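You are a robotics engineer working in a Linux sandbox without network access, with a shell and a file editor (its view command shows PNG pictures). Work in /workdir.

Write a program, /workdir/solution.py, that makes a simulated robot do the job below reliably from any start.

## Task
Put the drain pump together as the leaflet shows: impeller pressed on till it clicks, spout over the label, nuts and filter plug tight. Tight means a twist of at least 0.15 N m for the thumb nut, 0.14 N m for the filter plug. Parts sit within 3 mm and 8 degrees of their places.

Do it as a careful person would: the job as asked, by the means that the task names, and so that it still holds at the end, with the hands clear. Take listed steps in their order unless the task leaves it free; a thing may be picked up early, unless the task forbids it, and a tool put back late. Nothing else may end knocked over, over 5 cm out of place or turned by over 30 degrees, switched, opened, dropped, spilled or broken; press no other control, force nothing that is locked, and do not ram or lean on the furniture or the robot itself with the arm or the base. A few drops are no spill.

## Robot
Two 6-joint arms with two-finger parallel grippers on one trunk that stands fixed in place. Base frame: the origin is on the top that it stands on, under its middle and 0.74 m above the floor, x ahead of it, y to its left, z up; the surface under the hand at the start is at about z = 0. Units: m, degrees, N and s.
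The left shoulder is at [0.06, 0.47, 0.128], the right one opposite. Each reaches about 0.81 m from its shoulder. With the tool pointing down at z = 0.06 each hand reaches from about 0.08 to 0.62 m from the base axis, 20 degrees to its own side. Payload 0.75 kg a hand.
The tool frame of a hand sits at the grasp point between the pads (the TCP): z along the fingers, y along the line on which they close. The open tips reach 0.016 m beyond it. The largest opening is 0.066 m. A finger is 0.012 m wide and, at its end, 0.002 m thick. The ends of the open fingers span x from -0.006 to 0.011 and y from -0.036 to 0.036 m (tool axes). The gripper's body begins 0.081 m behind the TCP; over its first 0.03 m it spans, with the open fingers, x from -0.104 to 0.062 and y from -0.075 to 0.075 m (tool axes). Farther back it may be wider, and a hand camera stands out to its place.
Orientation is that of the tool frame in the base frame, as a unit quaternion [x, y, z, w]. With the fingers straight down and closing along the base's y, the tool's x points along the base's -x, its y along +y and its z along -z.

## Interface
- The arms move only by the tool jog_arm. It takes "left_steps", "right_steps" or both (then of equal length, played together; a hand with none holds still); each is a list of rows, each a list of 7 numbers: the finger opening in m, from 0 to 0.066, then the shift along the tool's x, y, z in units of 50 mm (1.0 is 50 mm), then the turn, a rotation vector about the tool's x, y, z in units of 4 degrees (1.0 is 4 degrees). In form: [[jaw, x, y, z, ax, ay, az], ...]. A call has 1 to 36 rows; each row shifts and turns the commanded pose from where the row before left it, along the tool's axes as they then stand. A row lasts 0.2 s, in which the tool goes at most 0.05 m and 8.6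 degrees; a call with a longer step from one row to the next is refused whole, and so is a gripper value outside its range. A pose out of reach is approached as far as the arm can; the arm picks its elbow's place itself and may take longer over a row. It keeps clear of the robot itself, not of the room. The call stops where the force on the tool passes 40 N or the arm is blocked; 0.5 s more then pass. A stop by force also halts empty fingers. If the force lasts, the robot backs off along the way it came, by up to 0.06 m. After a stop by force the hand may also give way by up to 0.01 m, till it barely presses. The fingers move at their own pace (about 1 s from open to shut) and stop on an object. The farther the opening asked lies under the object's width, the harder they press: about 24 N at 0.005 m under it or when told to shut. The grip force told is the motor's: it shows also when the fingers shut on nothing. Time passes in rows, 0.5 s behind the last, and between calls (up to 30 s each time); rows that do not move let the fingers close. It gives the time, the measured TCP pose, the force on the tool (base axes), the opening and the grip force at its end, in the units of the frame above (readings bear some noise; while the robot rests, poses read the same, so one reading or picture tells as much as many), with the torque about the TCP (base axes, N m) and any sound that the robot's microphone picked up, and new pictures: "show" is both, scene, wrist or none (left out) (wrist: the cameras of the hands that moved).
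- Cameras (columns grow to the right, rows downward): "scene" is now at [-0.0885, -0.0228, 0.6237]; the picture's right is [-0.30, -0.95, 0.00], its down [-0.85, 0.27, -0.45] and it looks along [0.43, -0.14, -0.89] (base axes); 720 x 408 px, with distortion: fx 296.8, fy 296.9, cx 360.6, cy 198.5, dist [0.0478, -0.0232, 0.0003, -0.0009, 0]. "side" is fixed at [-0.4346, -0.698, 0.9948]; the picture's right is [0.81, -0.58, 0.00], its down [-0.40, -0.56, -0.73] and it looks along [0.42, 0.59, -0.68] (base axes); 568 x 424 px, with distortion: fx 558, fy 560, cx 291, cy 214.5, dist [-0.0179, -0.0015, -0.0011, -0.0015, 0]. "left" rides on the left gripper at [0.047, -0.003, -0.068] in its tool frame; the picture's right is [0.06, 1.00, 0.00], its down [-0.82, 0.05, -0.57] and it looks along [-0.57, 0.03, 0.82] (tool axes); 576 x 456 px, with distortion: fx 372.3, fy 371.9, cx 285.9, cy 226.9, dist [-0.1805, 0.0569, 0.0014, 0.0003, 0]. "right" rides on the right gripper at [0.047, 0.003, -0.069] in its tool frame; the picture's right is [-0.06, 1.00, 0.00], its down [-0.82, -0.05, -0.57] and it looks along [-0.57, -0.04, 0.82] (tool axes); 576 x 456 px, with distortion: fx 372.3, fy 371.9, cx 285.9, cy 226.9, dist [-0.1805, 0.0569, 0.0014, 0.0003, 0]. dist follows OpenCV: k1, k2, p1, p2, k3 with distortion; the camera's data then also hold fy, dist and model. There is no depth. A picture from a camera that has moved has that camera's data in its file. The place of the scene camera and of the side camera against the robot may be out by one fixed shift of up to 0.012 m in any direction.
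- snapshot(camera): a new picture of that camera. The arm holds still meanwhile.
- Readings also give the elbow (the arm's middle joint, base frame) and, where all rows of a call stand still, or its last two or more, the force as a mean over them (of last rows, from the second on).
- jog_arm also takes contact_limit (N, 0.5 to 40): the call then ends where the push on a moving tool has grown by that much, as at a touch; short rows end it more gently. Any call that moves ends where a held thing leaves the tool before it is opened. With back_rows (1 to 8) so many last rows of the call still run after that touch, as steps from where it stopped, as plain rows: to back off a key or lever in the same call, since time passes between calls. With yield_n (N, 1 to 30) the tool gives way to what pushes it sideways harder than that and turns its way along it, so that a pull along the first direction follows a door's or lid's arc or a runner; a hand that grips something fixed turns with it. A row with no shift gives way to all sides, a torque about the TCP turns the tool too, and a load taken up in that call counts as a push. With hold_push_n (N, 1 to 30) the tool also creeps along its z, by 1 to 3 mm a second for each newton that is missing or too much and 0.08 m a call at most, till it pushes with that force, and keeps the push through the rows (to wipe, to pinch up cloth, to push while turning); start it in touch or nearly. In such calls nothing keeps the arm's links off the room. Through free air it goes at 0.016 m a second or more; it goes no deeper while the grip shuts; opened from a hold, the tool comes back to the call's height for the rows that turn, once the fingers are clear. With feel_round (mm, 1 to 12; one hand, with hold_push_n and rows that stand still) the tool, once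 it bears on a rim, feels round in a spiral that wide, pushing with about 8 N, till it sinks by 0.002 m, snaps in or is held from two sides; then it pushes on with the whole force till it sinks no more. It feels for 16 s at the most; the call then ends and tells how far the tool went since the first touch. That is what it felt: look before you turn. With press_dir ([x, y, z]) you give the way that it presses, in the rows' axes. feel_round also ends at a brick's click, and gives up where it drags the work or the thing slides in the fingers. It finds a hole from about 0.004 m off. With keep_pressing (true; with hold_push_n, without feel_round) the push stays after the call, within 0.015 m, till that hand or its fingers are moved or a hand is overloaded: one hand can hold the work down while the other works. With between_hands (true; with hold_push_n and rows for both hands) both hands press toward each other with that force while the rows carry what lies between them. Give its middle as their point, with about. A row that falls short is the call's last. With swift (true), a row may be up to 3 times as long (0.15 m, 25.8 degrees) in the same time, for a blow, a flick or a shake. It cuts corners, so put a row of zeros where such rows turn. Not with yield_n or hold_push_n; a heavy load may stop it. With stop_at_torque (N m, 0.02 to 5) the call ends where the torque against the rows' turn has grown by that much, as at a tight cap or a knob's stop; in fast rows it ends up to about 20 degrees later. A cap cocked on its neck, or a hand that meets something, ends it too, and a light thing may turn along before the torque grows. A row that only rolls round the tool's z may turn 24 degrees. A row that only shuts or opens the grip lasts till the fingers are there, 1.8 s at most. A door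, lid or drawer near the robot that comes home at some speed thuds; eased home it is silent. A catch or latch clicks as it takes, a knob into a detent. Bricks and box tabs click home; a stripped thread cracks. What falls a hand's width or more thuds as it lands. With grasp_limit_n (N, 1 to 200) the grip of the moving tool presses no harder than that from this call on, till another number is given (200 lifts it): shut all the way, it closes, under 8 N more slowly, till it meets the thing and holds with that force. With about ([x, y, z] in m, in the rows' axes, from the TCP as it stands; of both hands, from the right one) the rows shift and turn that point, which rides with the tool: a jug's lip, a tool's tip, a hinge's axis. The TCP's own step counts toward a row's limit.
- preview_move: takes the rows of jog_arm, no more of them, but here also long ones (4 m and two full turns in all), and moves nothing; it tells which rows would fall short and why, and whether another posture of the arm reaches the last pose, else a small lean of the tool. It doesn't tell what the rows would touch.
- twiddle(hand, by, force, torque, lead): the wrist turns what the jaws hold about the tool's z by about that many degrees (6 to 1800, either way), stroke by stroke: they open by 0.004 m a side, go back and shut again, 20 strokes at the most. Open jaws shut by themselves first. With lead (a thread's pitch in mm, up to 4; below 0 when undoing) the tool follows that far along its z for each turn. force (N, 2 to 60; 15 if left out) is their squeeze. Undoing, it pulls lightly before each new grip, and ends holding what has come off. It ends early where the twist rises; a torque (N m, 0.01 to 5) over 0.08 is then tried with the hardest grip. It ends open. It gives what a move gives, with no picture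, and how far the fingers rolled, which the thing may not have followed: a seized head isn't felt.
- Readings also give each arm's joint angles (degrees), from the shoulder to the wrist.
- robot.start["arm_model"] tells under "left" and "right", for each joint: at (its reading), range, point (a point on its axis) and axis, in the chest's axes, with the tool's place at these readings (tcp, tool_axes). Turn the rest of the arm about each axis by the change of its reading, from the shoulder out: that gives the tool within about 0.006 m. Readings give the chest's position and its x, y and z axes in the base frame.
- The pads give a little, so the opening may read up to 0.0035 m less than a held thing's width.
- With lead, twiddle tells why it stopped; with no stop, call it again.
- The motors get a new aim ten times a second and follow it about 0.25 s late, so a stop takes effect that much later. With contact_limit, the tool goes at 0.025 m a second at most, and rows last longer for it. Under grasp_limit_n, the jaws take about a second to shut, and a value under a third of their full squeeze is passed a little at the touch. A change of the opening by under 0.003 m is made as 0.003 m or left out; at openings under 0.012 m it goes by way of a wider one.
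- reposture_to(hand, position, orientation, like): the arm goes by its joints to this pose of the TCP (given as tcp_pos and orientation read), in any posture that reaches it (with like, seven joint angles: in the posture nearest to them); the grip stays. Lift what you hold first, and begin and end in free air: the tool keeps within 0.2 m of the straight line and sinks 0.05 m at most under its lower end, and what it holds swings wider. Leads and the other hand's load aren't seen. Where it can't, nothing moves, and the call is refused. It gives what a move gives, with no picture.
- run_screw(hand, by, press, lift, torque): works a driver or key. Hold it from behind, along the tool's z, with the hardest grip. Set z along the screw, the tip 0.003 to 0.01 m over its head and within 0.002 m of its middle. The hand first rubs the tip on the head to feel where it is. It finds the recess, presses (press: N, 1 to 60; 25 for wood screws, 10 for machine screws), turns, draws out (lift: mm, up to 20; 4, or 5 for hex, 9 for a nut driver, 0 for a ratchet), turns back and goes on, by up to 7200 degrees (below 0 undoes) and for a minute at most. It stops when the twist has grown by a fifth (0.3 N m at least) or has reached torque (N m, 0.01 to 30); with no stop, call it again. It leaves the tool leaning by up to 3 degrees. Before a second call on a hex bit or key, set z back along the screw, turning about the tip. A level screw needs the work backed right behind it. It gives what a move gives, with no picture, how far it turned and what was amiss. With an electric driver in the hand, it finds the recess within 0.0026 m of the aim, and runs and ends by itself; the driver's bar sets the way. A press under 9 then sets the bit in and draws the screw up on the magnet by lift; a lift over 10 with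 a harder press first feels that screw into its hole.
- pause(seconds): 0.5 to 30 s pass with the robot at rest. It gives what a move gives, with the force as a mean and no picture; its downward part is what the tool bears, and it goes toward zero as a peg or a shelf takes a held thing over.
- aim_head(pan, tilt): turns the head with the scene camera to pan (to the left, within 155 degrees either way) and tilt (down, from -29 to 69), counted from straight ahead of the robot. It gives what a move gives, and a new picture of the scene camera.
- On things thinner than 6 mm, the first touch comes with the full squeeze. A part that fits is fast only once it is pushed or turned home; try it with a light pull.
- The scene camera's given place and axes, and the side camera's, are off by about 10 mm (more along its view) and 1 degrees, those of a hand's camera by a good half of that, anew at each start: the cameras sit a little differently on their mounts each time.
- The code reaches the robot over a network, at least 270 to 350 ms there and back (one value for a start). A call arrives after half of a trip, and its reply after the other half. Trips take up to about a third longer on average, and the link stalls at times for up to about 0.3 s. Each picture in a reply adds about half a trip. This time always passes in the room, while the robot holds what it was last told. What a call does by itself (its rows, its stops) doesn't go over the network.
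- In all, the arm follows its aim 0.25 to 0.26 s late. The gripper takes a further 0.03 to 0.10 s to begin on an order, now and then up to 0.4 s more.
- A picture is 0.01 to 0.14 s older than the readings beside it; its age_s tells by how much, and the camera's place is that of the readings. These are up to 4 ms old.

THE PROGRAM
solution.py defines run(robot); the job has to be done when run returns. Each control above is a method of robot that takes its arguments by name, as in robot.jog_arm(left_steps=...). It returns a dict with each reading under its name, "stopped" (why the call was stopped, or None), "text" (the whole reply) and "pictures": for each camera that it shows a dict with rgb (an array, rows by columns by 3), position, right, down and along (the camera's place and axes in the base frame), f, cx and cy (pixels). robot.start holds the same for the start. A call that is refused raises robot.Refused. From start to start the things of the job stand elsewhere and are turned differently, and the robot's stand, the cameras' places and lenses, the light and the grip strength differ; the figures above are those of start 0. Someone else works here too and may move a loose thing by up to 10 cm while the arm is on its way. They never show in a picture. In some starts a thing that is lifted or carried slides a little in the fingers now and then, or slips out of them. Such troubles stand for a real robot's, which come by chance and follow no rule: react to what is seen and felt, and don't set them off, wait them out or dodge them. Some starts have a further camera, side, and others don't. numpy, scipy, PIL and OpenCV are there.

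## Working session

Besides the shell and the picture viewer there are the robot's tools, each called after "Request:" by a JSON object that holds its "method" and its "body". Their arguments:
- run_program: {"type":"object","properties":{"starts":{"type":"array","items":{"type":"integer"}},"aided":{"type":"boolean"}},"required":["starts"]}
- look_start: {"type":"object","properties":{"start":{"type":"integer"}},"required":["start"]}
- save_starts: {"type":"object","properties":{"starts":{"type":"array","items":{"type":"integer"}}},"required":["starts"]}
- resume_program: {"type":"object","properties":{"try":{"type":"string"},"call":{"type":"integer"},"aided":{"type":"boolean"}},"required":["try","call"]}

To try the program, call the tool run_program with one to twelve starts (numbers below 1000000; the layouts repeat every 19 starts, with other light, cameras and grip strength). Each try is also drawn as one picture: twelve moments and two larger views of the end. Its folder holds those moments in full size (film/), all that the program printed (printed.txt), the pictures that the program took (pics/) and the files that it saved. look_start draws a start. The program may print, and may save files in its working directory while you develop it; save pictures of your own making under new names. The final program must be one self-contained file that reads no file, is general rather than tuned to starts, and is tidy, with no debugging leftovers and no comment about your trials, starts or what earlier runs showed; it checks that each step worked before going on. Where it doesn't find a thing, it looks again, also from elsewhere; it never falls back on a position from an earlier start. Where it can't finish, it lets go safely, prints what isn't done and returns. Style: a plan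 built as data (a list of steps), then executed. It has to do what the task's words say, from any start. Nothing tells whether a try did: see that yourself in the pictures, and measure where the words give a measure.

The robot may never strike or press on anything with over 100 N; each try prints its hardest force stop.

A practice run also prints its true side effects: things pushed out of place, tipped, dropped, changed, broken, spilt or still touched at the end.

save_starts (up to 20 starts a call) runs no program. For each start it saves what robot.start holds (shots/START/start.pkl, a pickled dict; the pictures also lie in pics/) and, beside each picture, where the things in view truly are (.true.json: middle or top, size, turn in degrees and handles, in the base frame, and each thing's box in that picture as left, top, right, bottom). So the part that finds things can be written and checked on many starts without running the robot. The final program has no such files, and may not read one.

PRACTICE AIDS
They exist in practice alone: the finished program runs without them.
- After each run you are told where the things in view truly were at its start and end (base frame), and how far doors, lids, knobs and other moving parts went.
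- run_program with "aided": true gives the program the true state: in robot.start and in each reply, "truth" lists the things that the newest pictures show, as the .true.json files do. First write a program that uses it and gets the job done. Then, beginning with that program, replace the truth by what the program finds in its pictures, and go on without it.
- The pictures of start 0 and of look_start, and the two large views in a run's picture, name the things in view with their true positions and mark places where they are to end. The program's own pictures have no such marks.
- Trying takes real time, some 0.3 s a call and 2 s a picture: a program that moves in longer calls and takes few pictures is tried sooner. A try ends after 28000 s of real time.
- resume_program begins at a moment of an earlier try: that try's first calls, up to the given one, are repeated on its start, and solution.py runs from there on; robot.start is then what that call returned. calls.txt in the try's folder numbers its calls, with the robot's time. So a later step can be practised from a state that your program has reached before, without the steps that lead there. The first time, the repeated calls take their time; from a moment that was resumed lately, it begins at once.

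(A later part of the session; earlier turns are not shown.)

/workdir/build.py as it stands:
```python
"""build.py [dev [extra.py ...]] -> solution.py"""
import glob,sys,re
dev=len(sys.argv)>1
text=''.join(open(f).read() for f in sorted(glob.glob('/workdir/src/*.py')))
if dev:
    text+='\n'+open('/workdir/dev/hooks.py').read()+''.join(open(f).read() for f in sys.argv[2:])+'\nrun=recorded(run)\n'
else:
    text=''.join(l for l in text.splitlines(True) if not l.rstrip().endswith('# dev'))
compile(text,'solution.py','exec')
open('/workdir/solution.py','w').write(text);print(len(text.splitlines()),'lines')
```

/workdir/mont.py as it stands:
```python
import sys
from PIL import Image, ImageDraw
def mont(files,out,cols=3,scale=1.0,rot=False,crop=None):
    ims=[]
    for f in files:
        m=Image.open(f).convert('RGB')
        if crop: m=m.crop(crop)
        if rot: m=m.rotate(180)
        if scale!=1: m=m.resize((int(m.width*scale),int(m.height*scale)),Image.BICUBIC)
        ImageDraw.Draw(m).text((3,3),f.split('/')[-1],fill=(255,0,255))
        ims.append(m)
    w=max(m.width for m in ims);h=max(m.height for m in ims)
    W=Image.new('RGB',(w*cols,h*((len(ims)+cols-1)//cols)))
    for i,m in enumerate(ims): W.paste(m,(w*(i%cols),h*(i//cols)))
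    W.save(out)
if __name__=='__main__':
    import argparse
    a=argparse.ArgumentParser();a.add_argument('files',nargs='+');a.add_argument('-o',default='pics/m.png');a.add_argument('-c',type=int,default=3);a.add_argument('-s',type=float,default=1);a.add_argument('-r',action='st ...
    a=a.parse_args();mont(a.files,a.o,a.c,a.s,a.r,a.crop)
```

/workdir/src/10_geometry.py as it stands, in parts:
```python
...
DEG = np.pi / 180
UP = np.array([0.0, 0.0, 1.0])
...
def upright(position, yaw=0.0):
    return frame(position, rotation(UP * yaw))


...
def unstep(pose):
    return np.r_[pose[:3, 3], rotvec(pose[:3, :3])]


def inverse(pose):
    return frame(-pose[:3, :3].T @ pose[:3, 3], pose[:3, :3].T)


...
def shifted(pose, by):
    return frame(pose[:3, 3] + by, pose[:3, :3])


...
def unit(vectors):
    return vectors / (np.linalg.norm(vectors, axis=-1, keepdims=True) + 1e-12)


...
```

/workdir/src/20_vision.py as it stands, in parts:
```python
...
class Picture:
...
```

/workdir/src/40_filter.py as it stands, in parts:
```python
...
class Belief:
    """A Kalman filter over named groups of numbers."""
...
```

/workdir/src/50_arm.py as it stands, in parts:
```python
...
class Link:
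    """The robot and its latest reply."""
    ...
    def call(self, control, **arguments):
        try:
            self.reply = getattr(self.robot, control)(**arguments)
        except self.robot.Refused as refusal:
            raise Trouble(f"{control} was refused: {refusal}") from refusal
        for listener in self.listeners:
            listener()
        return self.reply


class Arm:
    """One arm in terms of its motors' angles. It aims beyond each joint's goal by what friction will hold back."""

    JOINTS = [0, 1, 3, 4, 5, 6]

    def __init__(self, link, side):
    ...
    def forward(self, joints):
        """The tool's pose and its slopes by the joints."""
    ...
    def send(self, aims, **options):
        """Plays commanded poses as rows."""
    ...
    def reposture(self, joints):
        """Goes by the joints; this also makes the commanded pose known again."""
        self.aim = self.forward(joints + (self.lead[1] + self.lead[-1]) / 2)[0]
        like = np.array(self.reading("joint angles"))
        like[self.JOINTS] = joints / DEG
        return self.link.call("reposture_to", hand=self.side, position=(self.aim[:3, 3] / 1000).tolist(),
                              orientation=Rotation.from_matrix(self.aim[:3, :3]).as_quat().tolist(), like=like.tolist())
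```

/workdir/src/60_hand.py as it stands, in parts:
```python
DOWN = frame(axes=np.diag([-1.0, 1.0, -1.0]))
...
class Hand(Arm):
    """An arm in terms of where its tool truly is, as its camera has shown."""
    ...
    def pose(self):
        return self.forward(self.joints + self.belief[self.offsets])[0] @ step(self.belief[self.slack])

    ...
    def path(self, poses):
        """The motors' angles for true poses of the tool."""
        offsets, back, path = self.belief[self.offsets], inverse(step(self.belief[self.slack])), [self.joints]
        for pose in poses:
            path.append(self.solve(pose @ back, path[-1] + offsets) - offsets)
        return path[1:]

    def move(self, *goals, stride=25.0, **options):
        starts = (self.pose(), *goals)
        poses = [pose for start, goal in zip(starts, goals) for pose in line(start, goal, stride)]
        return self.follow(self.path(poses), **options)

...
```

Request:
{"method": "run_program", "body": {"starts": [7], "aided": true}}

```text
start 7: the program ran to its end; ended at 0 s after 0 calls; force stops 0; side effects: none; picture: runs/005_start7/film.png
truly, at the start (base frame, m): pump motor middle [0.193, 0.0, 0.044], turned -96.0 degrees; rotor middle [0.23, 0.15, 0.041], turned -90.0 degrees; bearing plate middle [0.13, 0.26, 0.018], turned -90.0 degrees; shaft seal middle [0.13, 0.2, 0.016], turned -90.0 degrees; gasket ring middle [0.23, 0.245, 0.022], turned -90.0 degrees; pump housing middle [0.244, -0.261, 0.044], turned -86.0 degrees; impeller middle [0.13, 0.14, 0.018], turned -90.0 degrees; thumb nut middle [0.141, -0.248, 0.019], turned 4.0 degrees; thumb nut middle [0.145, -0.303, 0.019], turned 4.0 degrees; filter plug middle [0.141, -0.183, 0.036], turned 4.0 degrees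; pump leaflet middle [0.407, 0.34, 0.133], turned -90.0 degrees; rotor board middle [0.18, 0.2, 0.012], turned -90.0 degrees; housing board middle [0.195, -0.235, 0.021], turned -86.0 degrees
truly, at the end (base frame, m): pump motor middle [0.193, 0.0, 0.044], turned -96.0 degrees; rotor middle [0.23, 0.15, 0.041], turned -90.0 degrees; bearing plate middle [0.13, 0.26, 0.018], turned -90.0 degrees; shaft seal middle [0.13, 0.2, 0.016], turned -90.0 degrees; gasket ring middle [0.23, 0.245, 0.022], turned -90.0 degrees; pump housing middle [0.244, -0.261, 0.044], turned -86.0 degrees; impeller middle [0.13, 0.14, 0.018], turned -90.0 degrees; thumb nut middle [0.141, -0.248, 0.019], turned 4.0 degrees; thumb nut middle [0.145, -0.303, 0.019], turned 4.0 degrees; filter plug middle [0.141, -0.183, 0.036], turned 4.0 degrees; pump leaflet middle [0.407, 0.34, 0.133], turned -90.0 degrees; rotor board middle [0.18, 0.2, 0.012], turned -90.0 degrees; housing board middle [0.195, -0.235, 0.021], turned -86.0 degrees
Traceback (most recent call last):
  File "solution.py", line 950, in run
    try: fn(Recorder(robot))
         ~~^^^^^^^^^^^^^^^^^
  File "solution.py", line 960, in run
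    for h in H.values(): h.find_fingers(Picture(robot.start['pictures'][h.side]))
                         ~~~~~~~~~~~~~~^^^^^^^^^^^^^^^^^^^^^^^^^^^^^^^^^^^^^^^^^^
  File "solution.py", line 781, in find_fingers
    expectation = self.belief.expect(lambda: inverse(self.mount()), [self.skew], 60)
  File "solution.py", line 565, in expect
    pose, slopes = pose_now(), np.zeros((6, len(self.mean)))
                   ~~~~~~~~^^
  File "solution.py", line 781, in <lambda>
    expectation = self.belief.expect(lambda: inverse(self.mount()), [self.skew], 60)
                                                     ~~~~~~~~~~^^
  File "solution.py", line 732, in mount
    return self.given_mount @ step(self.belief[self.skew], 60)
                              ~~~~^^^^^^^^^^^^^^^^^^^^^^^^^^^^
TypeError: step() takes 1 positional argument but 2 were given
```

```bash
cd /workdir && sed -i 's/step(self.belief\[self.skew\], 60)/step(self.belief[self.skew])/' src/60_hand.py && python3 build.py dev dev/e1.py && wc -l src/* && python3 -m pyflakes solution.py 2>&1 | head -3
```

```text
1012 lines
   86 src/10_geometry.py
  355 src/20_vision.py
   87 src/30_things.py
   55 src/40_filter.py
  119 src/50_arm.py
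   85 src/60_hand.py
  117 src/70_bench.py
  904 total
python3.13: No module named pyflakes
```

Request:
{"method": "run_program", "body": {"starts": [7], "aided": true}}

```text
start 7: the program ran to its end; ended at 18 s after 8 calls; force stops 0; side effects: none; picture: runs/006_start7/film.png
truly, at the start (base frame, m): pump motor middle [0.193, 0.0, 0.044], turned -96.0 degrees; rotor middle [0.23, 0.15, 0.041], turned -90.0 degrees; bearing plate middle [0.13, 0.26, 0.018], turned -90.0 degrees; shaft seal middle [0.13, 0.2, 0.016], turned -90.0 degrees; gasket ring middle [0.23, 0.245, 0.022], turned -90.0 degrees; pump housing middle [0.244, -0.261, 0.044], turned -86.0 degrees; impeller middle [0.13, 0.14, 0.018], turned -90.0 degrees; thumb nut middle [0.141, -0.248, 0.019], turned 4.0 degrees; thumb nut middle [0.145, -0.303, 0.019], turned 4.0 degrees; filter plug middle [0.141, -0.183, 0.036], turned 4.0 degrees; pump leaflet middle [0.407, 0.34, 0.133], turned -90.0 degrees; rotor board middle [0.18, 0.2, 0.012], turned -90.0 degrees; housing board middle [0.195, -0.235, 0.021], turned -86.0 degrees
truly, at the end (base frame, m): pump motor middle [0.193, 0.0, 0.044], turned -96.0 degrees; rotor middle [0.23, 0.15, 0.041], turned -90.0 degrees; bearing plate middle [0.13, 0.26, 0.018], turned -90.0 degrees; shaft seal middle [0.13, 0.2, 0.016], turned -90.0 degrees; gasket ring middle [0.23, 0.245, 0.022], turned -90.0 degrees; pump housing middle [0.244, -0.261, 0.044], turned -86.0 degrees; impeller middle [0.13, 0.14, 0.018], turned -90.0 degrees; thumb nut middle [0.141, -0.248, 0.019], turned 4.0 degrees; thumb nut middle [0.145, -0.303, 0.019], turned 4.0 degrees; filter plug middle [0.141, -0.183, 0.036], turned 4.0 degrees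; rotor board middle [0.18, 0.2, 0.012], turned -90.0 degrees; housing board middle [0.195, -0.235, 0.021], turned -86.0 degrees; pump leaflet middle [0.407, 0.34, 0.133], turned -90.0 degrees
[0] fingers left 0.92 [-0.37  3.21  9.06]
[0] fingers right 0.90 [ 3.48 -5.2   4.31]
[0] survey [np.float64(0.9), np.float64(0.78), np.float64(0.47), np.float64(0.39)]
[0] survey [np.float64(0.64), np.float64(0.32), np.float64(0.24), np.float64(0.23)]
True [203.92 -10.71  -0.  ]
[1] follow left err [-2.74 -0.92  3.25] dq [ 0.61 -1.25  0.26  0.06 -0.39  0.44] ways [ 1. -1.  1.  1. -1.  1.] F [2.7, -1.0, 2.1] 
[2] rep 7.00 [227.29 339.14 223.23]
[3] rep 8.00 [227.29 339.14 223.23]
[4] follow right err [-0.71 -0.81  3.72] dq [-0.6  -1.27  0.2   0.57 -0.49 -0.42] ways [-1. -1.  1.  1. -1. -1.] F [2.9, 2.2, 2.0] 
[5] rep 13.00 [ 229.32 -340.81  223.61]
[6] rep 14.00 [ 229.32 -340.81  223.61]
[7] follow left err [-2.85 -0.64 -1.39] dq [ 0.32  0.09  0.16  0.1  -0.08 -0.11] ways [ 1.  1. -1.  1.  1. -1.] F [-2.6, 6.5, -2.5] 
Traceback (most recent call last):
  File "solution.py", line 950, in run
    try: fn(Recorder(robot))
         ~~^^^^^^^^^^^^^^^^^
  File "solution.py", line 969, in run
    h.move(h.vantage(M.place()+(0,0,55),d,yaw*DEG,lean*DEG));p=h.picture();h.find_fingers(p);bench.observe(h,p,M)
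                                                               ~~~~~~~~~^^
  File "solution.py", line 767, in picture
    picture = Picture(self.link.call("snapshot", camera=self.side)["pictures"][self.side])
                      ~~~~~~~~~~~~~~^^^^^^^^^^^^^^^^^^^^^^^^^^^^^^
  File "solution.py", line 604, in call
    listener()
    ~~~~~~~~^^
  File "solution.py", line 725, in update
    before, self.joints = self.joints, self.read_joints()
                                       ~~~~~~~~~~~~~~~~^^
  File "solution.py", line 634, in read_joints
    joints = np.radians(self.reading("joint angles"))[self.JOINTS]
                        ~~~~~~~~~~~~^^^^^^^^^^^^^^^^
  File "solution.py", line 627, in reading
    return self.link.reply[f"{self.side}_{name}"]
           ~~~~~~~~~~~~~~~^^^^^^^^^^^^^^^^^^^^^^^
KeyError: 'left_joint angles'
```

```bash
cd /workdir && python3 - <<'E'
s=open('src/50_arm.py').read()
s=s.replace('''            self.reply = getattr(self.robot, control)(**arguments)
''','''            self.reply = {**self.reply, **getattr(self.robot, control)(**arguments)}
''')
s=s.replace('''        return self.reply


class Arm''','''        return self.reply

    def picture(self, camera):
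        self.call("pause", seconds=0.5)
        return Picture(self.call("snapshot", camera=camera)["pictures"][camera])


class Arm''')
open('src/50_arm.py','w').write(s)
s=open('src/60_hand.py').read()
s=s.replace('''Picture(self.link.call("snapshot", camera=self.side)["pictures"][self.side])''','self.link.picture(self.side)')
open('src/60_hand.py','w').write(s)
E
python3 build.py dev dev/e1.py
```

```text
1016 lines
```

Request:
{"method": "run_program", "body": {"starts": [7], "aided": true}}

```text
start 7: the program ran to its end; ended at 230 s after 152 calls; force stops 0; side effects: none; picture: runs/007_start7/film.png
truly, at the start (base frame, m): pump motor middle [0.193, 0.0, 0.044], turned -96.0 degrees; rotor middle [0.23, 0.15, 0.041], turned -90.0 degrees; bearing plate middle [0.13, 0.26, 0.018], turned -90.0 degrees; shaft seal middle [0.13, 0.2, 0.016], turned -90.0 degrees; gasket ring middle [0.23, 0.245, 0.022], turned -90.0 degrees; pump housing middle [0.244, -0.261, 0.044], turned -86.0 degrees; impeller middle [0.13, 0.14, 0.018], turned -90.0 degrees; thumb nut middle [0.141, -0.248, 0.019], turned 4.0 degrees; thumb nut middle [0.145, -0.303, 0.019], turned 4.0 degrees; filter plug middle [0.141, -0.183, 0.036], turned 4.0 degrees; pump leaflet middle [0.407, 0.34, 0.133], turned -90.0 degrees; rotor board middle [0.18, 0.2, 0.012], turned -90.0 degrees; housing board middle [0.195, -0.235, 0.021], turned -86.0 degrees
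truly, at the end (base frame, m): pump motor middle [0.193, 0.0, 0.044], turned -96.0 degrees; rotor middle [0.194, 0.0, 0.056], turned -96.0 degrees; bearing plate middle [0.193, -0.001, 0.063], turned -96.0 degrees; shaft seal middle [0.194, -0.001, 0.084], turned -95.0 degrees; gasket ring middle [0.23, 0.245, 0.022], turned -90.0 degrees; pump housing middle [0.244, -0.261, 0.044], turned -86.0 degrees; impeller middle [0.13, 0.14, 0.018], turned -90.0 degrees; thumb nut middle [0.141, -0.248, 0.019], turned 4.0 degrees; thumb nut middle [0.145, -0.303, 0.019], turned 4.0 degrees; filter plug middle [0.141, -0.183, 0.036], turned 4.0 degrees; rotor board middle [0.18, 0.2, 0.012], turned -90.0 degrees; housing board middle [0.195, -0.235, 0.021], turned -86.0 degrees; pump leaflet middle [0.407, 0.34, 0.133], turned -90.0 degrees
] MISSED
[135] rel [ -0.29   0.62 101.57] [(array([193.,   1., 107.]), -96.0, 1, array([102., 112.]))] [(array([193.,   0.,  44.]), -96.0, 0, array([ 0., 87.]))]
[136] follow left err [ 0.22  2.31 -1.42] dq [-0.1  -0.16  0.55 -0.   -0.07  0.11] ways [-1.  1.  1.  1. -1. -1.] F [0.1, -1.3, 2.9] 
[136] settle [ 0.19  2.31 -1.45]
[137] follow left err [-1.41  0.31 -0.82] dq [ 0.07 -0.02  0.19  0.2  -0.04 -0.06] ways [ 1.  1. -1.  1.  1. -1.] F [-2.4, 5.6, -1.5] 
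[137] settle [-1.42  0.3  -0.83]
[138] follow left err [ 0.39  0.51 -0.26] dq [-0.13  0.05 -0.03  0.17  0.12 -0.19] ways [-1.  0. -1. -1.  1.  1.] F [-0.8, 2.6, -1.2] 
[138] settle [ 0.4   0.45 -0.13]
[139] follow left err [-1.64 -0.29 -0.25] dq [ 0.21  0.03  0.01 -0.03  0.03  0.09] ways [ 1. -1.  0. -1. -1.  1.] F [0.5, -1.9, 0.5] 
[139] settle [-1.62 -0.46 -0.13]
[141] see motor q 0.75 seen 0.45 d [-0.33  0.07 -0.21  0.    0.07 -0.01] 
[141] held seal q 0.38 seen 0.62 slip [ 0.39  0.25 -0.99 -0.27 -0.57  0.  ] MISSED
[141] rel [-1.39 -0.52 88.74] [(array([192.,  -1.,  94.]), -96.0, 1, array([90., 99.]))] [(array([193.,   0.,  44.]), -96.0, 0, array([ 0., 87.]))]
[142] follow left err [-1.01 -0.26 -1.15] dq [ 0.2  -0.01  0.24 -0.17 -0.29  0.1 ] ways [-1.  0.  1.  1. -1. -1.] F [-0.3, -1.3, 0.6] 
[142] settle [-1.07 -0.22 -1.13]
[143] follow left err [ 1.48  0.85 -1.32] dq [-0.29  0.02  0.22  0.24 -0.2  -0.38] ways [-1.  0. -1.  1.  1. -1.] F [-0.8, 1.9, -0.7] 
[143] settle [ 1.53  0.79 -1.18]
[144] follow left err [0.28 0.04 0.24] dq [-0.11 -0.02 -0.01  0.19 -0.01 -0.29] ways [ 1.  0. -1. -1.  1.  1.] F [-1.0, 4.5, -1.5] 
[144] settle [0.29 0.   0.21]
[145] follow left err [ 0.52 -2.04 11.37] dq [ 0.1  -1.02 -0.53 -0.22  0.31 -0.11] ways [ 1.  1.  1. -1. -1.  1.] F [1.0, -0.4, 14.5] 
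[147] see motor q 0.63 seen 0.44 d [-0.36 -0.13  0.19  0.    0.06 -0.  ] 
[147] held seal q 0.53 seen 0.66 slip [ 0.81  0.19  2.18 -0.49  1.2   0.  ] 
[147] rel [ 1.4  -2.34 76.34] [(array([194.,  -2.,  84.]), -95.0, 2, array([79., 89.]))] [(array([193.,   0.,  44.]), -96.0, 0, array([ 0., 87.]))]
[149] follow left err [ 0.92 -0.2  -8.41] dq [-0.02  0.96  0.05 -0.19 -0.19  0.03] ways [ 0. -1. -1.  0.  1.  0.] F [-0.2, -0.1, -3.4] 
[152] see motor q 0.73 seen 0.62 d [ 0.13  0.   -0.15 -0.02  0.06 -0.02] 
[152] see seal q 0.66 seen 1.00 d [-1.08  1.16  2.29 -0.19  0.2   0.02] 
[152] end [ 0.58 -1.12 78.17] [(array([194.,  -1.,  84.]), -95.0, 3, array([79., 89.]))] [(array([193.,   0.,  44.]), -96.0, 0, array([ 0., 87.]))]
```

```bash
cd /workdir/runs/007_start7 && grep -v follow printed.txt | sed 's/array(//g; s/np.float64//g' | cut -c1-200; ls | head -50 | tr '\n' ' '
```

```text
[0] fingers left 0.92 [-0.37  3.21  9.06]
[0] fingers right 0.90 [ 3.48 -5.2   4.31]
[0] survey [(0.9), (0.78), (0.47), (0.39)]
[0] survey [(0.64), (0.32), (0.24), (0.23)]
True [203.92 -10.71  -0.  ]
[2] rep 6.90 [227.28 339.14 222.88]
[3] rep 8.00 [227.28 339.14 222.88]
[5] rep 13.00 [ 229.32 -340.81  223.61]
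[6] rep 14.00 [ 229.32 -340.81  223.61]
[9] fingers left 0.91 [-0.39  3.19  9.02]
[9] see motor q 0.80 seen 1.00 d [-13.55  13.86   4.04   0.42   1.26  -4.26] 
[12] fingers left 0.91 [-0.39  3.15  9.03]
[12] see motor q 0.73 seen 1.00 d [-2.07  0.63 -0.26  0.1  -0.49 -0.24] 
[15] fingers left 0.92 [-0.37  3.16  9.02]
[15] see motor q 0.83 seen 0.98 d [ 0.57  0.17 -0.92 -0.15 -0.23 -0.06] 
[15] [-0.01  0.44 -0.01  0.13 -1.32  3.5 ] [197.43  -0.17   0.  ] [([193.,   0.,  44.]), -96.0, 0, [ 0., 87.]))]
[18] see left board q 0.94 seen 0.90 d [-5.22  9.07  1.01  0.2  -0.1  -0.64] 
[18] search rotor [((0.61), (1.0), [236., 148.,  11.])), ((0.43), (0.87), [134., 256.,  11.])), ((0.32), (1.0), [133., 200.,  11.])), ((0.36), (1.0), [121., 154.,  11.]))]
[18] see rotor q 0.62 seen 1.00 d [ 0.2  -0.07 -0.31 -0.12 -0.55 -0.01] 
[18] True [236.08 148.13  11.  ] [([230., 150.,  41.]), -90.0, 0, [11., 71.])), ([180., 200.,  12.]), -90.0, 0, [ 0., 23.]))] 0.53
[18] search plate [((0.74), (0.93), [136., 260.,  11.])), ((0.15), (1.0), [235., 249.,  11.])), ((0.2), (1.0), [259., 239.,  11.])), ((0.29), (1.0), [244., 146.,  11.]))]
[18] see plate q 0.78 seen 0.93 d [-0.04 -0.1   0.48  0.13 -0.04  0.02] 
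[18] True [135.95 260.15  11.02] [([130., 260.,  18.]), -90.0, 0, [11., 24.]))] 0.59
[18] search seal [((0.82), (1.0), [135., 200.,  11.])), ((0.23), (1.0), [270., 283.,  11.])), ((0.24), (1.0), [245., 227.,  11.])), ((0.26), (1.0), [229., 260.,  11.]))]
[18] see seal q 0.85 seen 1.00 d [ 0.17  0.1  -2.54 -0.34  0.45  0.03] 
[18] True [135.04 199.74  10.97] [([130., 200.,  16.]), -90.0, 0, [11., 20.]))] 0.45
[18] search impeller [((0.69), (1.0), [134., 140.,  11.])), ((0.24), (0.9), [134., 261.,  11.])), ((0.22), (1.0), [302., 294.,  -0.])), ((0.22), (1.0), [301., 276.,  -0.]))]
[18] see impeller q 0.69 seen 1.00 d [ 0.04 -0.1  -0.56  0.16 -0.    0.09] 
[18] True [134.16 140.04  10.98] [([130., 140.,  18.]), -90.0, 0, [11., 25.]))] 3.18
[18] search gasket [((0.81), (1.0), [236., 244.,  18.])), ((0.16), (0.55), [201., 294.,  12.])), ((0.14), (0.57), [224., 307.,   3.])), ((0.15), (0.5), [ 52., 234.,   5.]))]
[18] see gasket q 0.82 seen 1.00 d [0.03 0.02 2.91 0.03 0.12 0.05] 
[18] True [236.15 243.62  17.61] [([230., 245.,  22.]), -90.0, 0, [19., 25.]))] 0.63
[21] see left board q 0.95 seen 0.24 d [ 0.24  1.86 -0.13  0.17  0.01 -0.06] 
[21] see rotor q 0.52 seen 1.00 d [-1.12  0.51  0.3  -0.21 -1.4  -0.12] 
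[24] see left board q 0.95 seen 0.16 d [-0.13  0.16 -0.11  0.02  0.01 -0.02] MISSED
[24] see rotor q 0.47 seen 1.00 d [-0.04  0.37 -0.76 -0.01 -1.43 -0.06] 
[25] settle [0.01 0.87 0.31]
[26] settle [-0.53  1.32 -1.24]
[27] settle [ 0.37 -0.9   0.34]
[28] settle [-0.22 -0.22 -0.53]
[30] see left board q 0.97 seen 0.15 d [-0.21 -0.21 -0.06  0.02  0.   -0.07] MISSED
[30] see rotor q 0.45 seen 1.00 d [-0.68 -0.05  1.31  0.03  0.04 -0.02] 
[31] settle [ 0.68 -0.51 -0.3 ]
[32] settle [-0.24 -0.8  -0.39]
[33] settle [0.66 0.13 1.25]
[34] settle [0.56 0.07 1.06]
[35] grip 6.70 30.30 62.00
[35] hold [ 4.25 -0.15 52.68]
[37] held rotor q 0.34 seen 0.74 slip [0. 0. 0. 0. 0. 0.] MISSED
[39] 6.70 [([227., 150., 123.]), -90.0, 0, [ 93., 153.])), ([180., 200.,  12.]), -90.0, 0, [ 0., 23.]))]
[41] held rotor q 0.62 seen 0.64 slip [-0.48  0.02 -0.88  0.14 -0.95  0.  ] 
[41] [([227., 150., 123.]), -90.0, 0, [ 93., 153.])), ([180., 200.,  12.]), -90.0, 0, [ 0., 23.]))] [232.54 150.53  92.75]
[43] settle [ 0.91  0.76 -4.18]
[44] settle [-1.22 -1.22 -2.69]
[45] settle [-1.39  2.35 -4.62]
[46] settle [ 0.09  1.24 -1.56]
[48] see motor q 0.74 seen 0.49 d [-0.07  0.29 -0.23  0.14 -0.04  0.03] 
[48] held rotor q 0.21 seen 0.67 slip [-0.48  0.02 -0.88  0.13 -0.94  0.  ] MISSED
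[48] rel [ 0.13  1.42 69.05] [([194.,   2.,  98.]), -96.0, 1, [ 68., 128.])), ([180., 200.,  12.]), -90.0, 0, [ 0., 23.]))] [([193.,   0.,  44.]), -96.0, 0, [ 0., 87.]))]
[49] settle [-0.53  1.14  0.07]
[50] settle [-0.72  1.05 -1.97]
[51] settle [ 0.48 -0.4  -0.97]
[52] settle [ 1.07 -1.27  0.13]
[54] see motor q 0.74 seen 0.47 d [-0.24  0.29  0.03  0.02 -0.02 -0.04] 
[54] held rotor q 0.18 seen 0.69 slip [-0.49  0.02 -0.88  0.13 -0.94  0.  ] MISSED
[54] rel [ 1.41 -1.6  58.1 ] [([195.,  -1.,  88.]), -96.0, 1, [ 58., 117.])), ([180., 200.,  12.]), -90.0, 0, [ 0., 23.]))] [([193.,   0.,  44.]), -96.0, 0, [ 0., 87.]))]
[55] settle [-0.61 -0.5   0.48]
[56] settle [-0.63 -0.49  0.48]
[57] settle [ 1.04  0.62 -1.31]
[58] settle [-1.03 -0.3   1.33]
[61] see motor q 0.63 seen 0.39 d [-0.35 -0.41  0.41  0.01 -0.01 -0.02] 
[61] held rotor q 0.25 seen 0.67 slip [-0.48  0.02 -0.88  0.14 -0.95  0.  ] MISSED
[61] rel [ 0.67 -0.66 26.3 ] [([194.,   0.,  56.]), -96.0, 1, [26., 86.])), ([180., 200.,  12.]), -90.0, 0, [ 0., 23.]))] [([193.,   0.,  44.]), -96.0, 0, [ 0., 87.]))]
[66] see motor q 0.75 seen 0.70 d [ 0.09  0.36 -0.29  0.    0.09 -0.01] 
[66] see rotor q 0.81 seen 1.00 d [ 0.04  0.37 -0.66  0.06 -0.41  0.03] 
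[66] end [ 0.66 -0.37 25.88] [([194.,   0.,  56.]), -96.0, 0, [26., 86.])), ([180., 200.,  12.]), -90.0, 0, [ 0., 23.]))] [([193.,   0.,  44.]), -96.0, 0, [ 0., 87.]))]
[69] see left board q 0.90 seen 0.38 d [-0.24  0.14 -0.13 -0.    0.06 -0.26] 
[69] see plate q 0.82 seen 1.00 d [-0.6  -0.66  0.71 -0.02  0.04 -0.02] 
[72] see left board q 0.94 seen 0.30 d [-0.27 -0.05 -0.45  0.04  0.08 -0.07] 
[72] see plate q 0.78 seen 1.00 d [-0.51 -0.18  0.18 -0.02 -0.07 -0.06] 
[73] settle [ 1.14  0.06 -0.64]
[74] settle [ 1.17 -4.14  4.66]
[75] settle [-0.07 -0.41  0.29]
[76] settle [ 0.6  -0.19 -0.64]
[78] see left board q 0.94 seen 0.30 d [-0.01 -0.23 -0.1  -0.    0.01 -0.03] 
[78] see plate q 0.77 seen 1.00 d [-0.14 -0.08  0.13  0.07 -0.13 -0.04] 
[79] settle [ 0.51  1.2  -0.22]
[80] settle [ 1.19 -0.56  0.29]
[81] settle [-1.37  0.17  0.53]
[82] settle [-1.18  0.51  0.22]
[83] grip 20.90 30.20 130.70
[83] hold [ 3.31 -0.75 21.72]
[85] held plate q 0.81 seen 0.75 slip [ 0.28  0.03  0.08  0.43 -0.13 -0.04] 
[87] 20.90 [([130., 262., 103.]), -90.0, 0, [ 97., 110.]))]
[89] held plate q 0.61 seen 0.75 slip [ 0.25  0.01  0.19  0.43 -0.23 -0.11] 
[89] [([130., 262., 103.]), -90.0, 0, [ 97., 110.]))] [134.79 262.18  97.  ]
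[91] settle [ 1.84  2.16 -1.31]
[92] settle [-1.41 -0.37 -1.47]
[94] see motor q 0.80 seen 0.43 d [-0.    0.06  0.16  0.03 -0.07 -0.04] 
[94] held plate q 0.75 seen 0.74 slip [ 0.22  0.02  0.25  0.44 -0.25 -0.15] 
[94] rel [-1.37 -0.36 99.32] [([192.,   0., 105.]), -96.0, 0, [ 99., 112.]))] [([193.,   0.,  44.]), -96.0, 0, [ 0., 87.]))]
[95] settle [ 1.76  1.37 -1.15]
[96] settle [-0.66  0.11 -1.52]
[97] settle [ 0.44 -0.49 -0.61]
[98] settle [-1.08 -0.01 -1.14]
[100] see motor q 0.77 seen 0.40 d [-0.12  0.25  0.06  0.   -0.08 -0.02] 
[100] held plate q 0.74 seen 0.74 slip [ 0.2   0.03  0.29  0.46 -0.28 -0.16] 
[100] rel [-1.01  0.08 87.38] [([193.,   0.,  93.]), -96.0, 0, [ 87., 100.]))] [([193.,   0.,  44.]), -96.0, 0, [ 0., 87.]))]
[101] settle [-1.24 -0.21 -0.44]
[102] settle [-0.71 -0.09 -0.44]
[103] settle [-0.22  0.11 -0.54]
[106] see motor q 0.61 seen 0.39 d [-0.6  -0.35  0.08  0.09  0.13  0.1 ] 
[106] held plate q 0.58 seen 0.74 slip [ 0.23  0.17  0.36  0.96 -0.49 -0.15] 
[106] rel [-0.09 -0.63 56.4 ] [([193.,  -1.,  63.]), -96.0, 0, [56., 69.]))] [([193.,   0.,  44.]), -96.0, 0, [ 0., 87.]))]
[111] see motor q 0.79 seen 0.63 d [ 0.43 -0.08 -0.25 -0.01  0.02 -0.03] 
[111] see plate q 0.78 seen 1.00 d [ 0.24  0.68  0.27  0.08 -0.06 -0.01] 
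[111] end [ 0.18  0.03 56.67] [([193.,   0.,  63.]), -97.0, 0, [56., 69.]))] [([193.,   0.,  44.]), -96.0, 0, [ 0., 87.]))]
[114] see left board q 0.94 seen 0.37 d [-0.18 -0.17 -0.01  0.01  0.03  0.01] 
[114] see seal q 0.80 seen 1.00 d [ 0.28  0.32 -0.6  -0.02 -0.03  0.  ] 
[117] see left board q 0.86 seen 0.18 d [ 0.01 -0.07  0.02  0.07 -0.01 -0.05] MISSED
[117] see seal q 0.77 seen 1.00 d [-0.4  -0.04  0.26 -0.   -0.39 -0.  ] 
[118] settle [-0.63  1.15  0.24]
[119] settle [ 0.78 -1.15  0.62]
[120] settle [0.36 0.12 0.44]
[122] see left board q 0.88 seen 0.16 d [-0.03 -0.01 -0.16  0.02  0.03 -0.01] MISSED
[122] see seal q 0.76 seen 1.00 d [-0.41 -0.16  0.15  0.02 -0.39 -0.01] 
[123] settle [0.5  1.11 0.33]
[124] settle [-0.36  0.01 -0.49]
[125] grip 16.00 8.60 192.50
[125] hold [ 3.88  2.49 17.85]
[127] held seal q 0.47 seen 0.62 slip [ 0.39  0.25 -0.99 -0.27 -0.57  0.  ] 
[129] 15.80 [([129., 196., 106.]), -90.0, 1, [102., 111.]))]
[131] held seal q 0.36 seen 0.62 slip [ 0.39  0.25 -0.99 -0.27 -0.57  0.  ] MISSED
[131] [([129., 196., 106.]), -90.0, 1, [102., 111.]))] [134.31 196.2  100.73]
[133] settle [-0.2   0.61  0.82]
[135] see motor q 0.78 seen 0.42 d [ 0.17  0.11 -0.02  0.02 -0.05  0.01] 
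[135] held seal q 0.38 seen 0.62 slip [ 0.39  0.25 -0.99 -0.27 -0.57  0.  ] MISSED
[135] rel [ -0.29   0.62 101.57] [([193.,   1., 107.]), -96.0, 1, [102., 112.]))] [([193.,   0.,  44.]), -96.0, 0, [ 0., 87.]))]
[136] settle [ 0.19  2.31 -1.45]
[137] settle [-1.42  0.3  -0.83]
[138] settle [ 0.4   0.45 -0.13]
[139] settle [-1.62 -0.46 -0.13]
[141] see motor q 0.75 seen 0.45 d [-0.33  0.07 -0.21  0.    0.07 -0.01] 
[141] held seal q 0.38 seen 0.62 slip [ 0.39  0.25 -0.99 -0.27 -0.57  0.  ] MISSED
[141] rel [-1.39 -0.52 88.74] [([192.,  -1.,  94.]), -96.0, 1, [90., 99.]))] [([193.,   0.,  44.]), -96.0, 0, [ 0., 87.]))]
[142] settle [-1.07 -0.22 -1.13]
[143] settle [ 1.53  0.79 -1.18]
[144] settle [0.29 0.   0.21]
[147] see motor q 0.63 seen 0.44 d [-0.36 -0.13  0.19  0.    0.06 -0.  ] 
[147] held seal q 0.53 seen 0.66 slip [ 0.81  0.19  2.18 -0.49  1.2   0.  ] 
[147] rel [ 1.4  -2.34 76.34] [([194.,  -2.,  84.]), -95.0, 2, [79., 89.]))] [([193.,   0.,  44.]), -96.0, 0, [ 0., 87.]))]
[152] see motor q 0.73 seen 0.62 d [ 0.13  0.   -0.15 -0.02  0.06 -0.02] 
[152] see seal q 0.66 seen 1.00 d [-1.08  1.16  2.29 -0.19  0.2   0.02] 
[152] end [ 0.58 -1.12 78.17] [([194.,  -1.,  84.]), -95.0, 3, [79., 89.]))] [([193.,   0.,  44.]), -96.0, 0, [ 0., 87.]))]
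calls.txt film film.png ov_0009.jpg ov_0012.jpg ov_0015.jpg ov_0018.jpg ov_0021.jpg ov_0024.jpg ov_0030.jpg ov_0037.jpg ov_0041.jpg ov_0048.jpg ov_0054.jpg ov_0061.jpg ov_0066.jpg ov_0069.jpg ov_0072.jpg ov_0078.jpg ov_0085.jpg ov_0089.jpg ov_0094.jpg ov_0100.jpg ov_0106.jpg ov_0111.jpg ov_0114.jpg ov_0117.jpg ov_0122.jpg ov_0127.jpg ov_0131.jpg ov_0135.jpg ov_0141.jpg ov_0147.jpg ov_0152.jpg pics printed.txt rec.pkl solution.py 
```

```bash
cd /workdir && cat > ov.py <<'E'
import sys,cv2,numpy as np,glob
# ov.py run cols n1 n2 ... (crop to the middle unless cols is negative)
d=glob.glob(f'/workdir/runs/{int(sys.argv[1]):03d}_*')[0] if sys.argv[1].isdigit() else sys.argv[1];cols=int(sys.argv[2]);ims=[]
for n in sys.argv[3:]:
    im=cv2.imread(f'{d}/ov_{int(n):04d}.jpg')
    if cols>0: top=im[:22,:440].copy();im=im[130:570,140:580].copy();im[:22]=top
    ims.append(im)
cols=abs(cols);h=max(i.shape[0] for i in ims);w=max(i.shape[1] for i in ims)
W=np.zeros((h*((len(ims)+cols-1)//cols),w*cols,3),np.uint8)
for k,i in enumerate(ims): W[k//cols*h:k//cols*h+i.shape[0],k%cols*w:k%cols*w+i.shape[1]]=i
cv2.imwrite('/workdir/pics/m.png',W)
E
python3 ov.py 7 4 30 41 54 66 100 111 141 152
```

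```text
(no output)
```

View /workdir/pics/m.png

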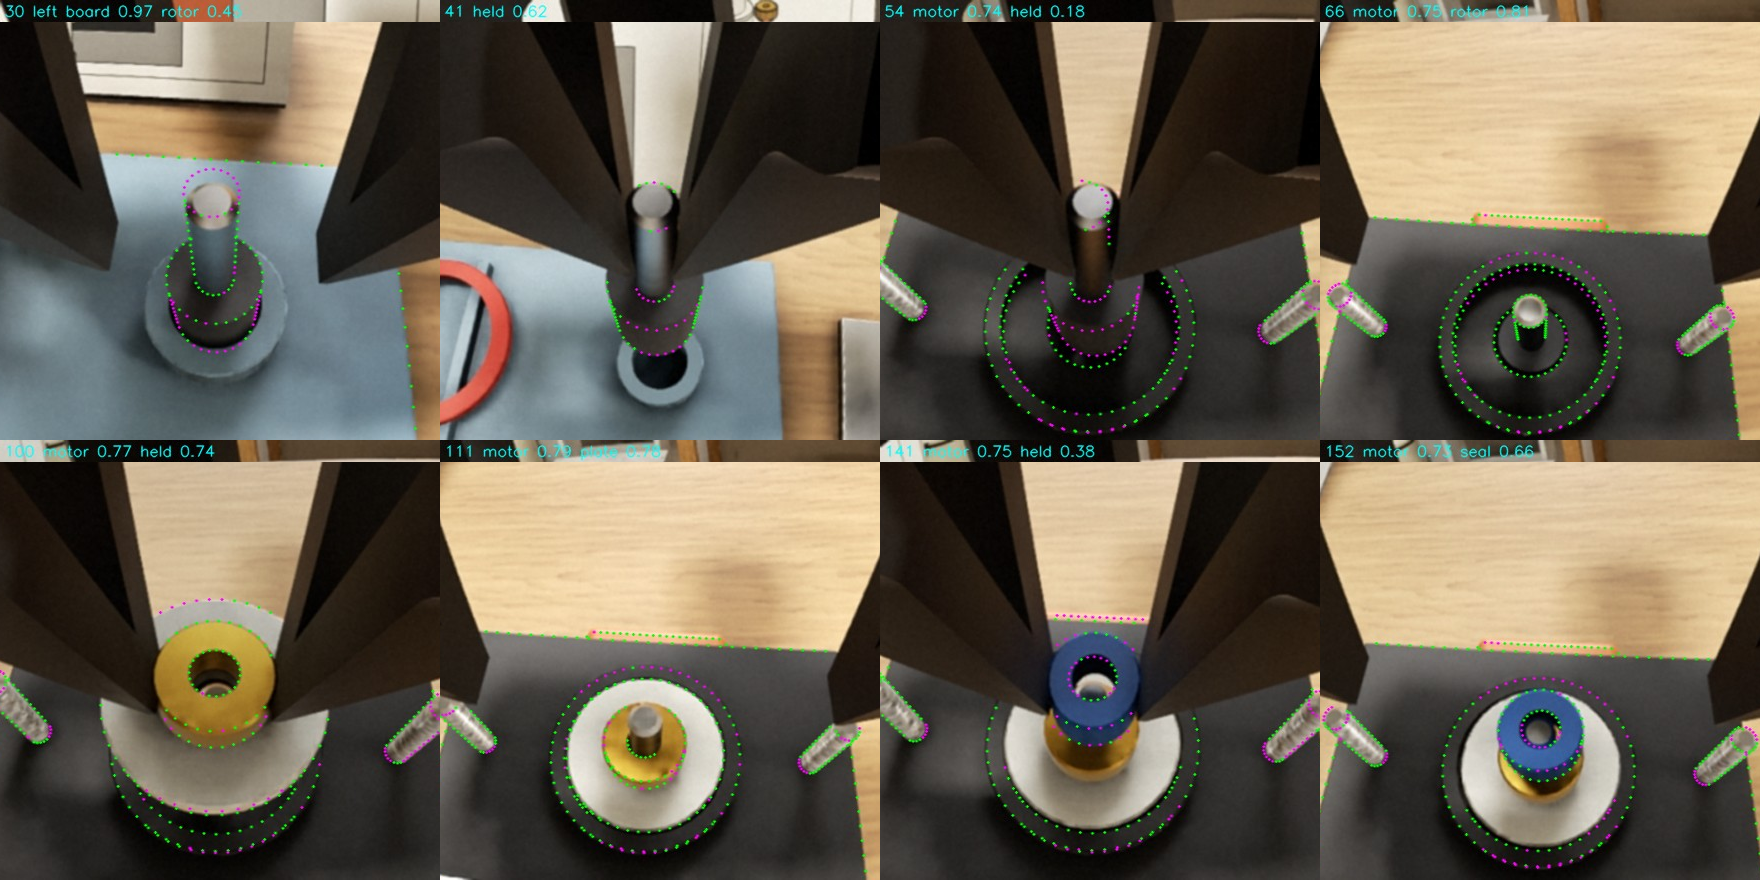

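```bash
cd /workdir
cat > dev/e2.py <<'E'

def run(robot):
    global note
    say=note;note=lambda *a:None
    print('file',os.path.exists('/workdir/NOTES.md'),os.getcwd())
    link,belief=Link(robot),Belief()
    H={s:Hand(link,belief,s) for s in('left','right')}
    for s,h in H.items():
        park=shifted(DOWN,(230,340 if s=='left' else -340,220))
        h.move(shifted(DOWN,(*park[:2,3],max(220,h.pose()[2,3]))),park,learn=False);h.reposture(h.joints)
    def preview(h,goal):
        c=unstep(inverse(h.aim)@goal)
        r=robot.preview_move(**{h.side+'_steps':[[.03,*map(float,c[:3]/50),*map(float,c[3:]/DEG/4)]]});return r['text']
    h=H['right'];h.move(shifted(DOWN,(150,-100,150)))
    for p,yaws in(((123,1,90),(0,45,70,90,120,140,180)),((123,48,90),(-30,0,30,60,90)),((115,95,90),(-140,-120,-90,-60,-40)),((100,0,90),(0,90)),((80,0,90),(0,90))):
        for y in yaws: print(p,y,preview(h,upright(p,y*DEG)@DOWN)[:170].replace('\n',' '))
    h.move(shifted(DOWN,(230,-340,220)))
    h=H['left'];G=shifted(DOWN,(200,10,120));h.move(shifted(G,(0,0,40)));h.move(G)
    t=unit(np.array([460,140,0.]))
    def trial(name,fn,n=8):
        out=[]
        for i in range(n): fn();link.call('pause',seconds=.5);out.append((h.pose()-G)[:3,3])
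        out=np.array(out);print(name,'mean',out[2:].mean(0),'sd',out[2:].std(0),'x',out[:,0],'y',out[:,1])
    def a(up,side,stride,learn):
        h.move(shifted(G,t*side+UP*up),learn=False);h.move(G,stride=stride,learn=learn)
    trial('learn fast',lambda:a(10,5,6,True))
    trial('fixed fast',lambda:a(10,5,6,False))
    trial('fixed slow',lambda:a(10,5,1,False))
    trial('fixed veryslow',lambda:a(6,3,.3,False))
    trial('fixed long',lambda:a(30,15,5,False))
    trial('fixed vertical',lambda:a(10,0,2,False))
    out=[]
    for i in range(6): h.send([h.aim]);out.append((h.pose()-G)[:3,3])
    print(np.array(out))
    rng=np.random.default_rng(0)
    def dither():
        h.move(shifted(G,rng.normal(size=3)*5),learn=False);q=h.path([G])[0];mid=(h.lead[1]+h.lead[-1])/2;half=(h.lead[1]-h.lead[-1])/2
        h.send([h.forward(q+mid+half*k*(-1)**i)[0] for i,k in enumerate(np.linspace(1.5,0,12)) for _ in range(2)])
    trial('dither',dither)
E
python3 build.py dev dev/e2.py
```

```text
1000 lines
```

Request:
{"method": "run_program", "body": {"starts": [14]}}

```text
start 14: the program ran to its end; ended at 364 s after 203 calls; force stops 0; side effects: none; picture: runs/008_start14/film.png
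truly, at the start (base frame, m): pump motor middle [0.123, 0.048, 0.044], turned -92.0 degrees; rotor middle [0.18, 0.2, 0.041], turned -90.0 degrees; bearing plate middle [0.08, 0.31, 0.018], turned -90.0 degrees; shaft seal middle [0.08, 0.25, 0.016], turned -90.0 degrees; gasket ring middle [0.18, 0.295, 0.022], turned -90.0 degrees; pump housing middle [0.187, -0.231, 0.044], turned -95.0 degrees; impeller middle [0.08, 0.19, 0.018], turned -90.0 degrees; thumb nut middle [0.087, -0.203, 0.019], turned -5.0 degrees; thumb nut middle [0.083, -0.258, 0.019], turned -5.0 degrees; filter plug middle [0.098, -0.139, 0.036], turned -5.0 degrees; pump leaflet middle [0.36, 0.323, 0.133], turned -89.0 degrees; rotor board middle [0.13, 0.25, 0.012], turned -90.0 degrees; housing board middle [0.143, -0.197, 0.021], turned -95.0 degrees
truly, at the end (base frame, m): pump motor middle [0.123, 0.048, 0.044], turned -92.0 degrees; rotor middle [0.18, 0.2, 0.041], turned -90.0 degrees; bearing plate middle [0.08, 0.31, 0.018], turned -90.0 degrees; shaft seal middle [0.08, 0.25, 0.016], turned -90.0 degrees; gasket ring middle [0.18, 0.295, 0.022], turned -90.0 degrees; pump housing middle [0.187, -0.231, 0.044], turned -95.0 degrees; impeller middle [0.08, 0.19, 0.018], turned -90.0 degrees; thumb nut middle [0.087, -0.203, 0.019], turned -5.0 degrees; thumb nut middle [0.083, -0.258, 0.019], turned -5.0 degrees; filter plug middle [0.098, -0.139, 0.036], turned -5.0 degrees; housing board middle [0.143, -0.197, 0.021], turned -95.0 degrees; rotor board middle [0.13, 0.25, 0.012], turned -90.0 degrees; pump leaflet middle [0.36, 0.323, 0.133], turned -89.0 degrees
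rt14
(123, 1, 90) 0 every row is in reach
(123, 1, 90) 45 every row is in reach
(123, 1, 90) 70 every row is in reach
(123, 1, 90) 90 every row is in reach
(123, 1, 90) 120 every row is in reach
(123, 1, 90) 140 every row is in reach
(123, 1, 90) 180 right hand would fall short: row 1 (row 1: joint 6 at its end (1 is at the shoulder); short by 0.055 m and 85.0 degrees; another posture of the arm reaches the last pose)
(123, 48, 90) -30 every row is in reach
(123, 48, 90) 0 every row is in reach
(123, 48, 90) 30 every row is in reach
(123, 48, 90) 60 every row is in reach
(123, 48, 90) 90 every row is in reach
(115, 95, 90) -140 right hand would fall short: row 1 (row 1: joint 6 at its end (1 is at the shoulder); short by 0.068 m and 47.0 degrees; another posture of the arm reaches the last pose)
(115, 95, 90) -120 right hand would fall short: row 1 (row 1: joint 6 at its end (1 is at the shoulder); short by 0.047 m and 28.0 degrees; another posture of the arm reaches the last pose)
(115, 95, 90) -90 every row is in reach
(115, 95, 90) -60 every row is in reach
(115, 95, 90) -40 every row is in reach
(100, 0, 90) 0 every row is in reach
(100, 0, 90) 90 every row is in reach
(80, 0, 90) 0 every row is in reach
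(80, 0, 90) 90 every row is in reach
learn fast mean [-0.11 -0.1  -0.92] sd [0.76 0.25 1.32] x [-2.7   0.99  0.79 -0.51  0.09 -0.11 -1.51  0.6 ] y [-1.1   0.36 -0.45 -0.02 -0.13  0.1  -0.37  0.26]
fixed fast mean [ 0.54  0.96 -0.17] sd [0.29 0.67 0.49] x [0.41 0.1  0.81 0.7  0.49 0.89 0.17 0.17] y [ 0.83  0.63  0.69  1.34 -0.07  0.44  1.53  1.85]
fixed slow mean [-0.67  0.16  0.59] sd [0.33 0.24 1.16] x [-0.02 -0.21 -0.02 -0.5  -1.01 -0.84 -0.82 -0.84] y [ 0.51  1.68  0.11  0.48  0.11  0.44 -0.01 -0.2 ]
fixed veryslow mean [-0.36  0.32 -1.17] sd [0.38 0.39 0.9 ] x [-0.4  -0.45 -0.83 -0.41 -0.29 -0.61 -0.41  0.4 ] y [-1.03 -0.65  0.51  0.26  0.71  0.59 -0.48  0.35]
fixed long mean [ 0.59  0.41 -0.11] sd [0.74 0.45 0.83] x [ 0.38  0.97  0.28 -0.7   1.07  1.66  0.9   0.31] y [ 0.49  0.48  0.09  0.82  0.7   0.52  0.78 -0.43]
fixed vertical mean [ 0.67  0.8  -0.04] sd [0.43 0.49 0.77] x [-0.32  0.09  0.38  0.78  1.4   0.68  0.79 -0.03] y [1.42 0.47 0.1  1.3  0.89 0.78 1.46 0.27]
[[-0.03  0.27  1.11]
 [-0.03  0.27  1.11]
 [-0.03  0.27  1.11]
 [-0.03  0.27  1.11]
 [-0.03  0.27  1.11]
 [-0.03  0.27  1.11]]
dither mean [-0.31  0.42  0.12] sd [0.53 0.16 0.48] x [ 0.16 -0.02 -0.42  0.79 -0.74 -0.22 -0.48 -0.82] y [-0.25 -0.3   0.28  0.67  0.52  0.49  0.19  0.37]
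```

```bash
cd /workdir && head -c 200 runs/008_start14/printed.txt; ls runs/008_start14/film shots/*/pics/000_side.png | tr '\n' ' '; python3 mont.py runs/008_start14/film/*0[16]* shots/14/pics/000_side.png shots/0/pics/000_side.png -c 2 -s 1 -o pics/m.png
```

```text
file True /workdir/runs/008_start14
(123, 1, 90) 0 every row is in reach
(123, 1, 90) 45 every row is in reach
(123, 1, 90) 70 every row is in reach
(123, 1, 90) 90 every row is in reach
(123, 1, 90) shots/0/pics/000_side.png shots/1/pics/000_side.png shots/10/pics/000_side.png shots/11/pics/000_side.png shots/12/pics/000_side.png shots/13/pics/000_side.png shots/14/pics/000_side.png shots/15/pics/000_side.png shots/16/pics/000_side.png shots/17/pics/000_side.png shots/18/pics/000_side.png shots/2/pics/000_side.png shots/3/pics/000_side.png shots/4/pics/000_side.png shots/5/pics/000_side.png shots/6/pics/000_side.png shots/7/pics/000_side.png shots/8/pics/000_side.png shots/9/pics/000_side.png  runs/008_start14/film: 00_0s.png 01_25s.png 02_41s.png 03_63s.png 04_85s.png 05_103s.png 06_128s.png 07_156s.png 08_201s.png 09_252s.png 10_296s.png 11_364s.png 
```

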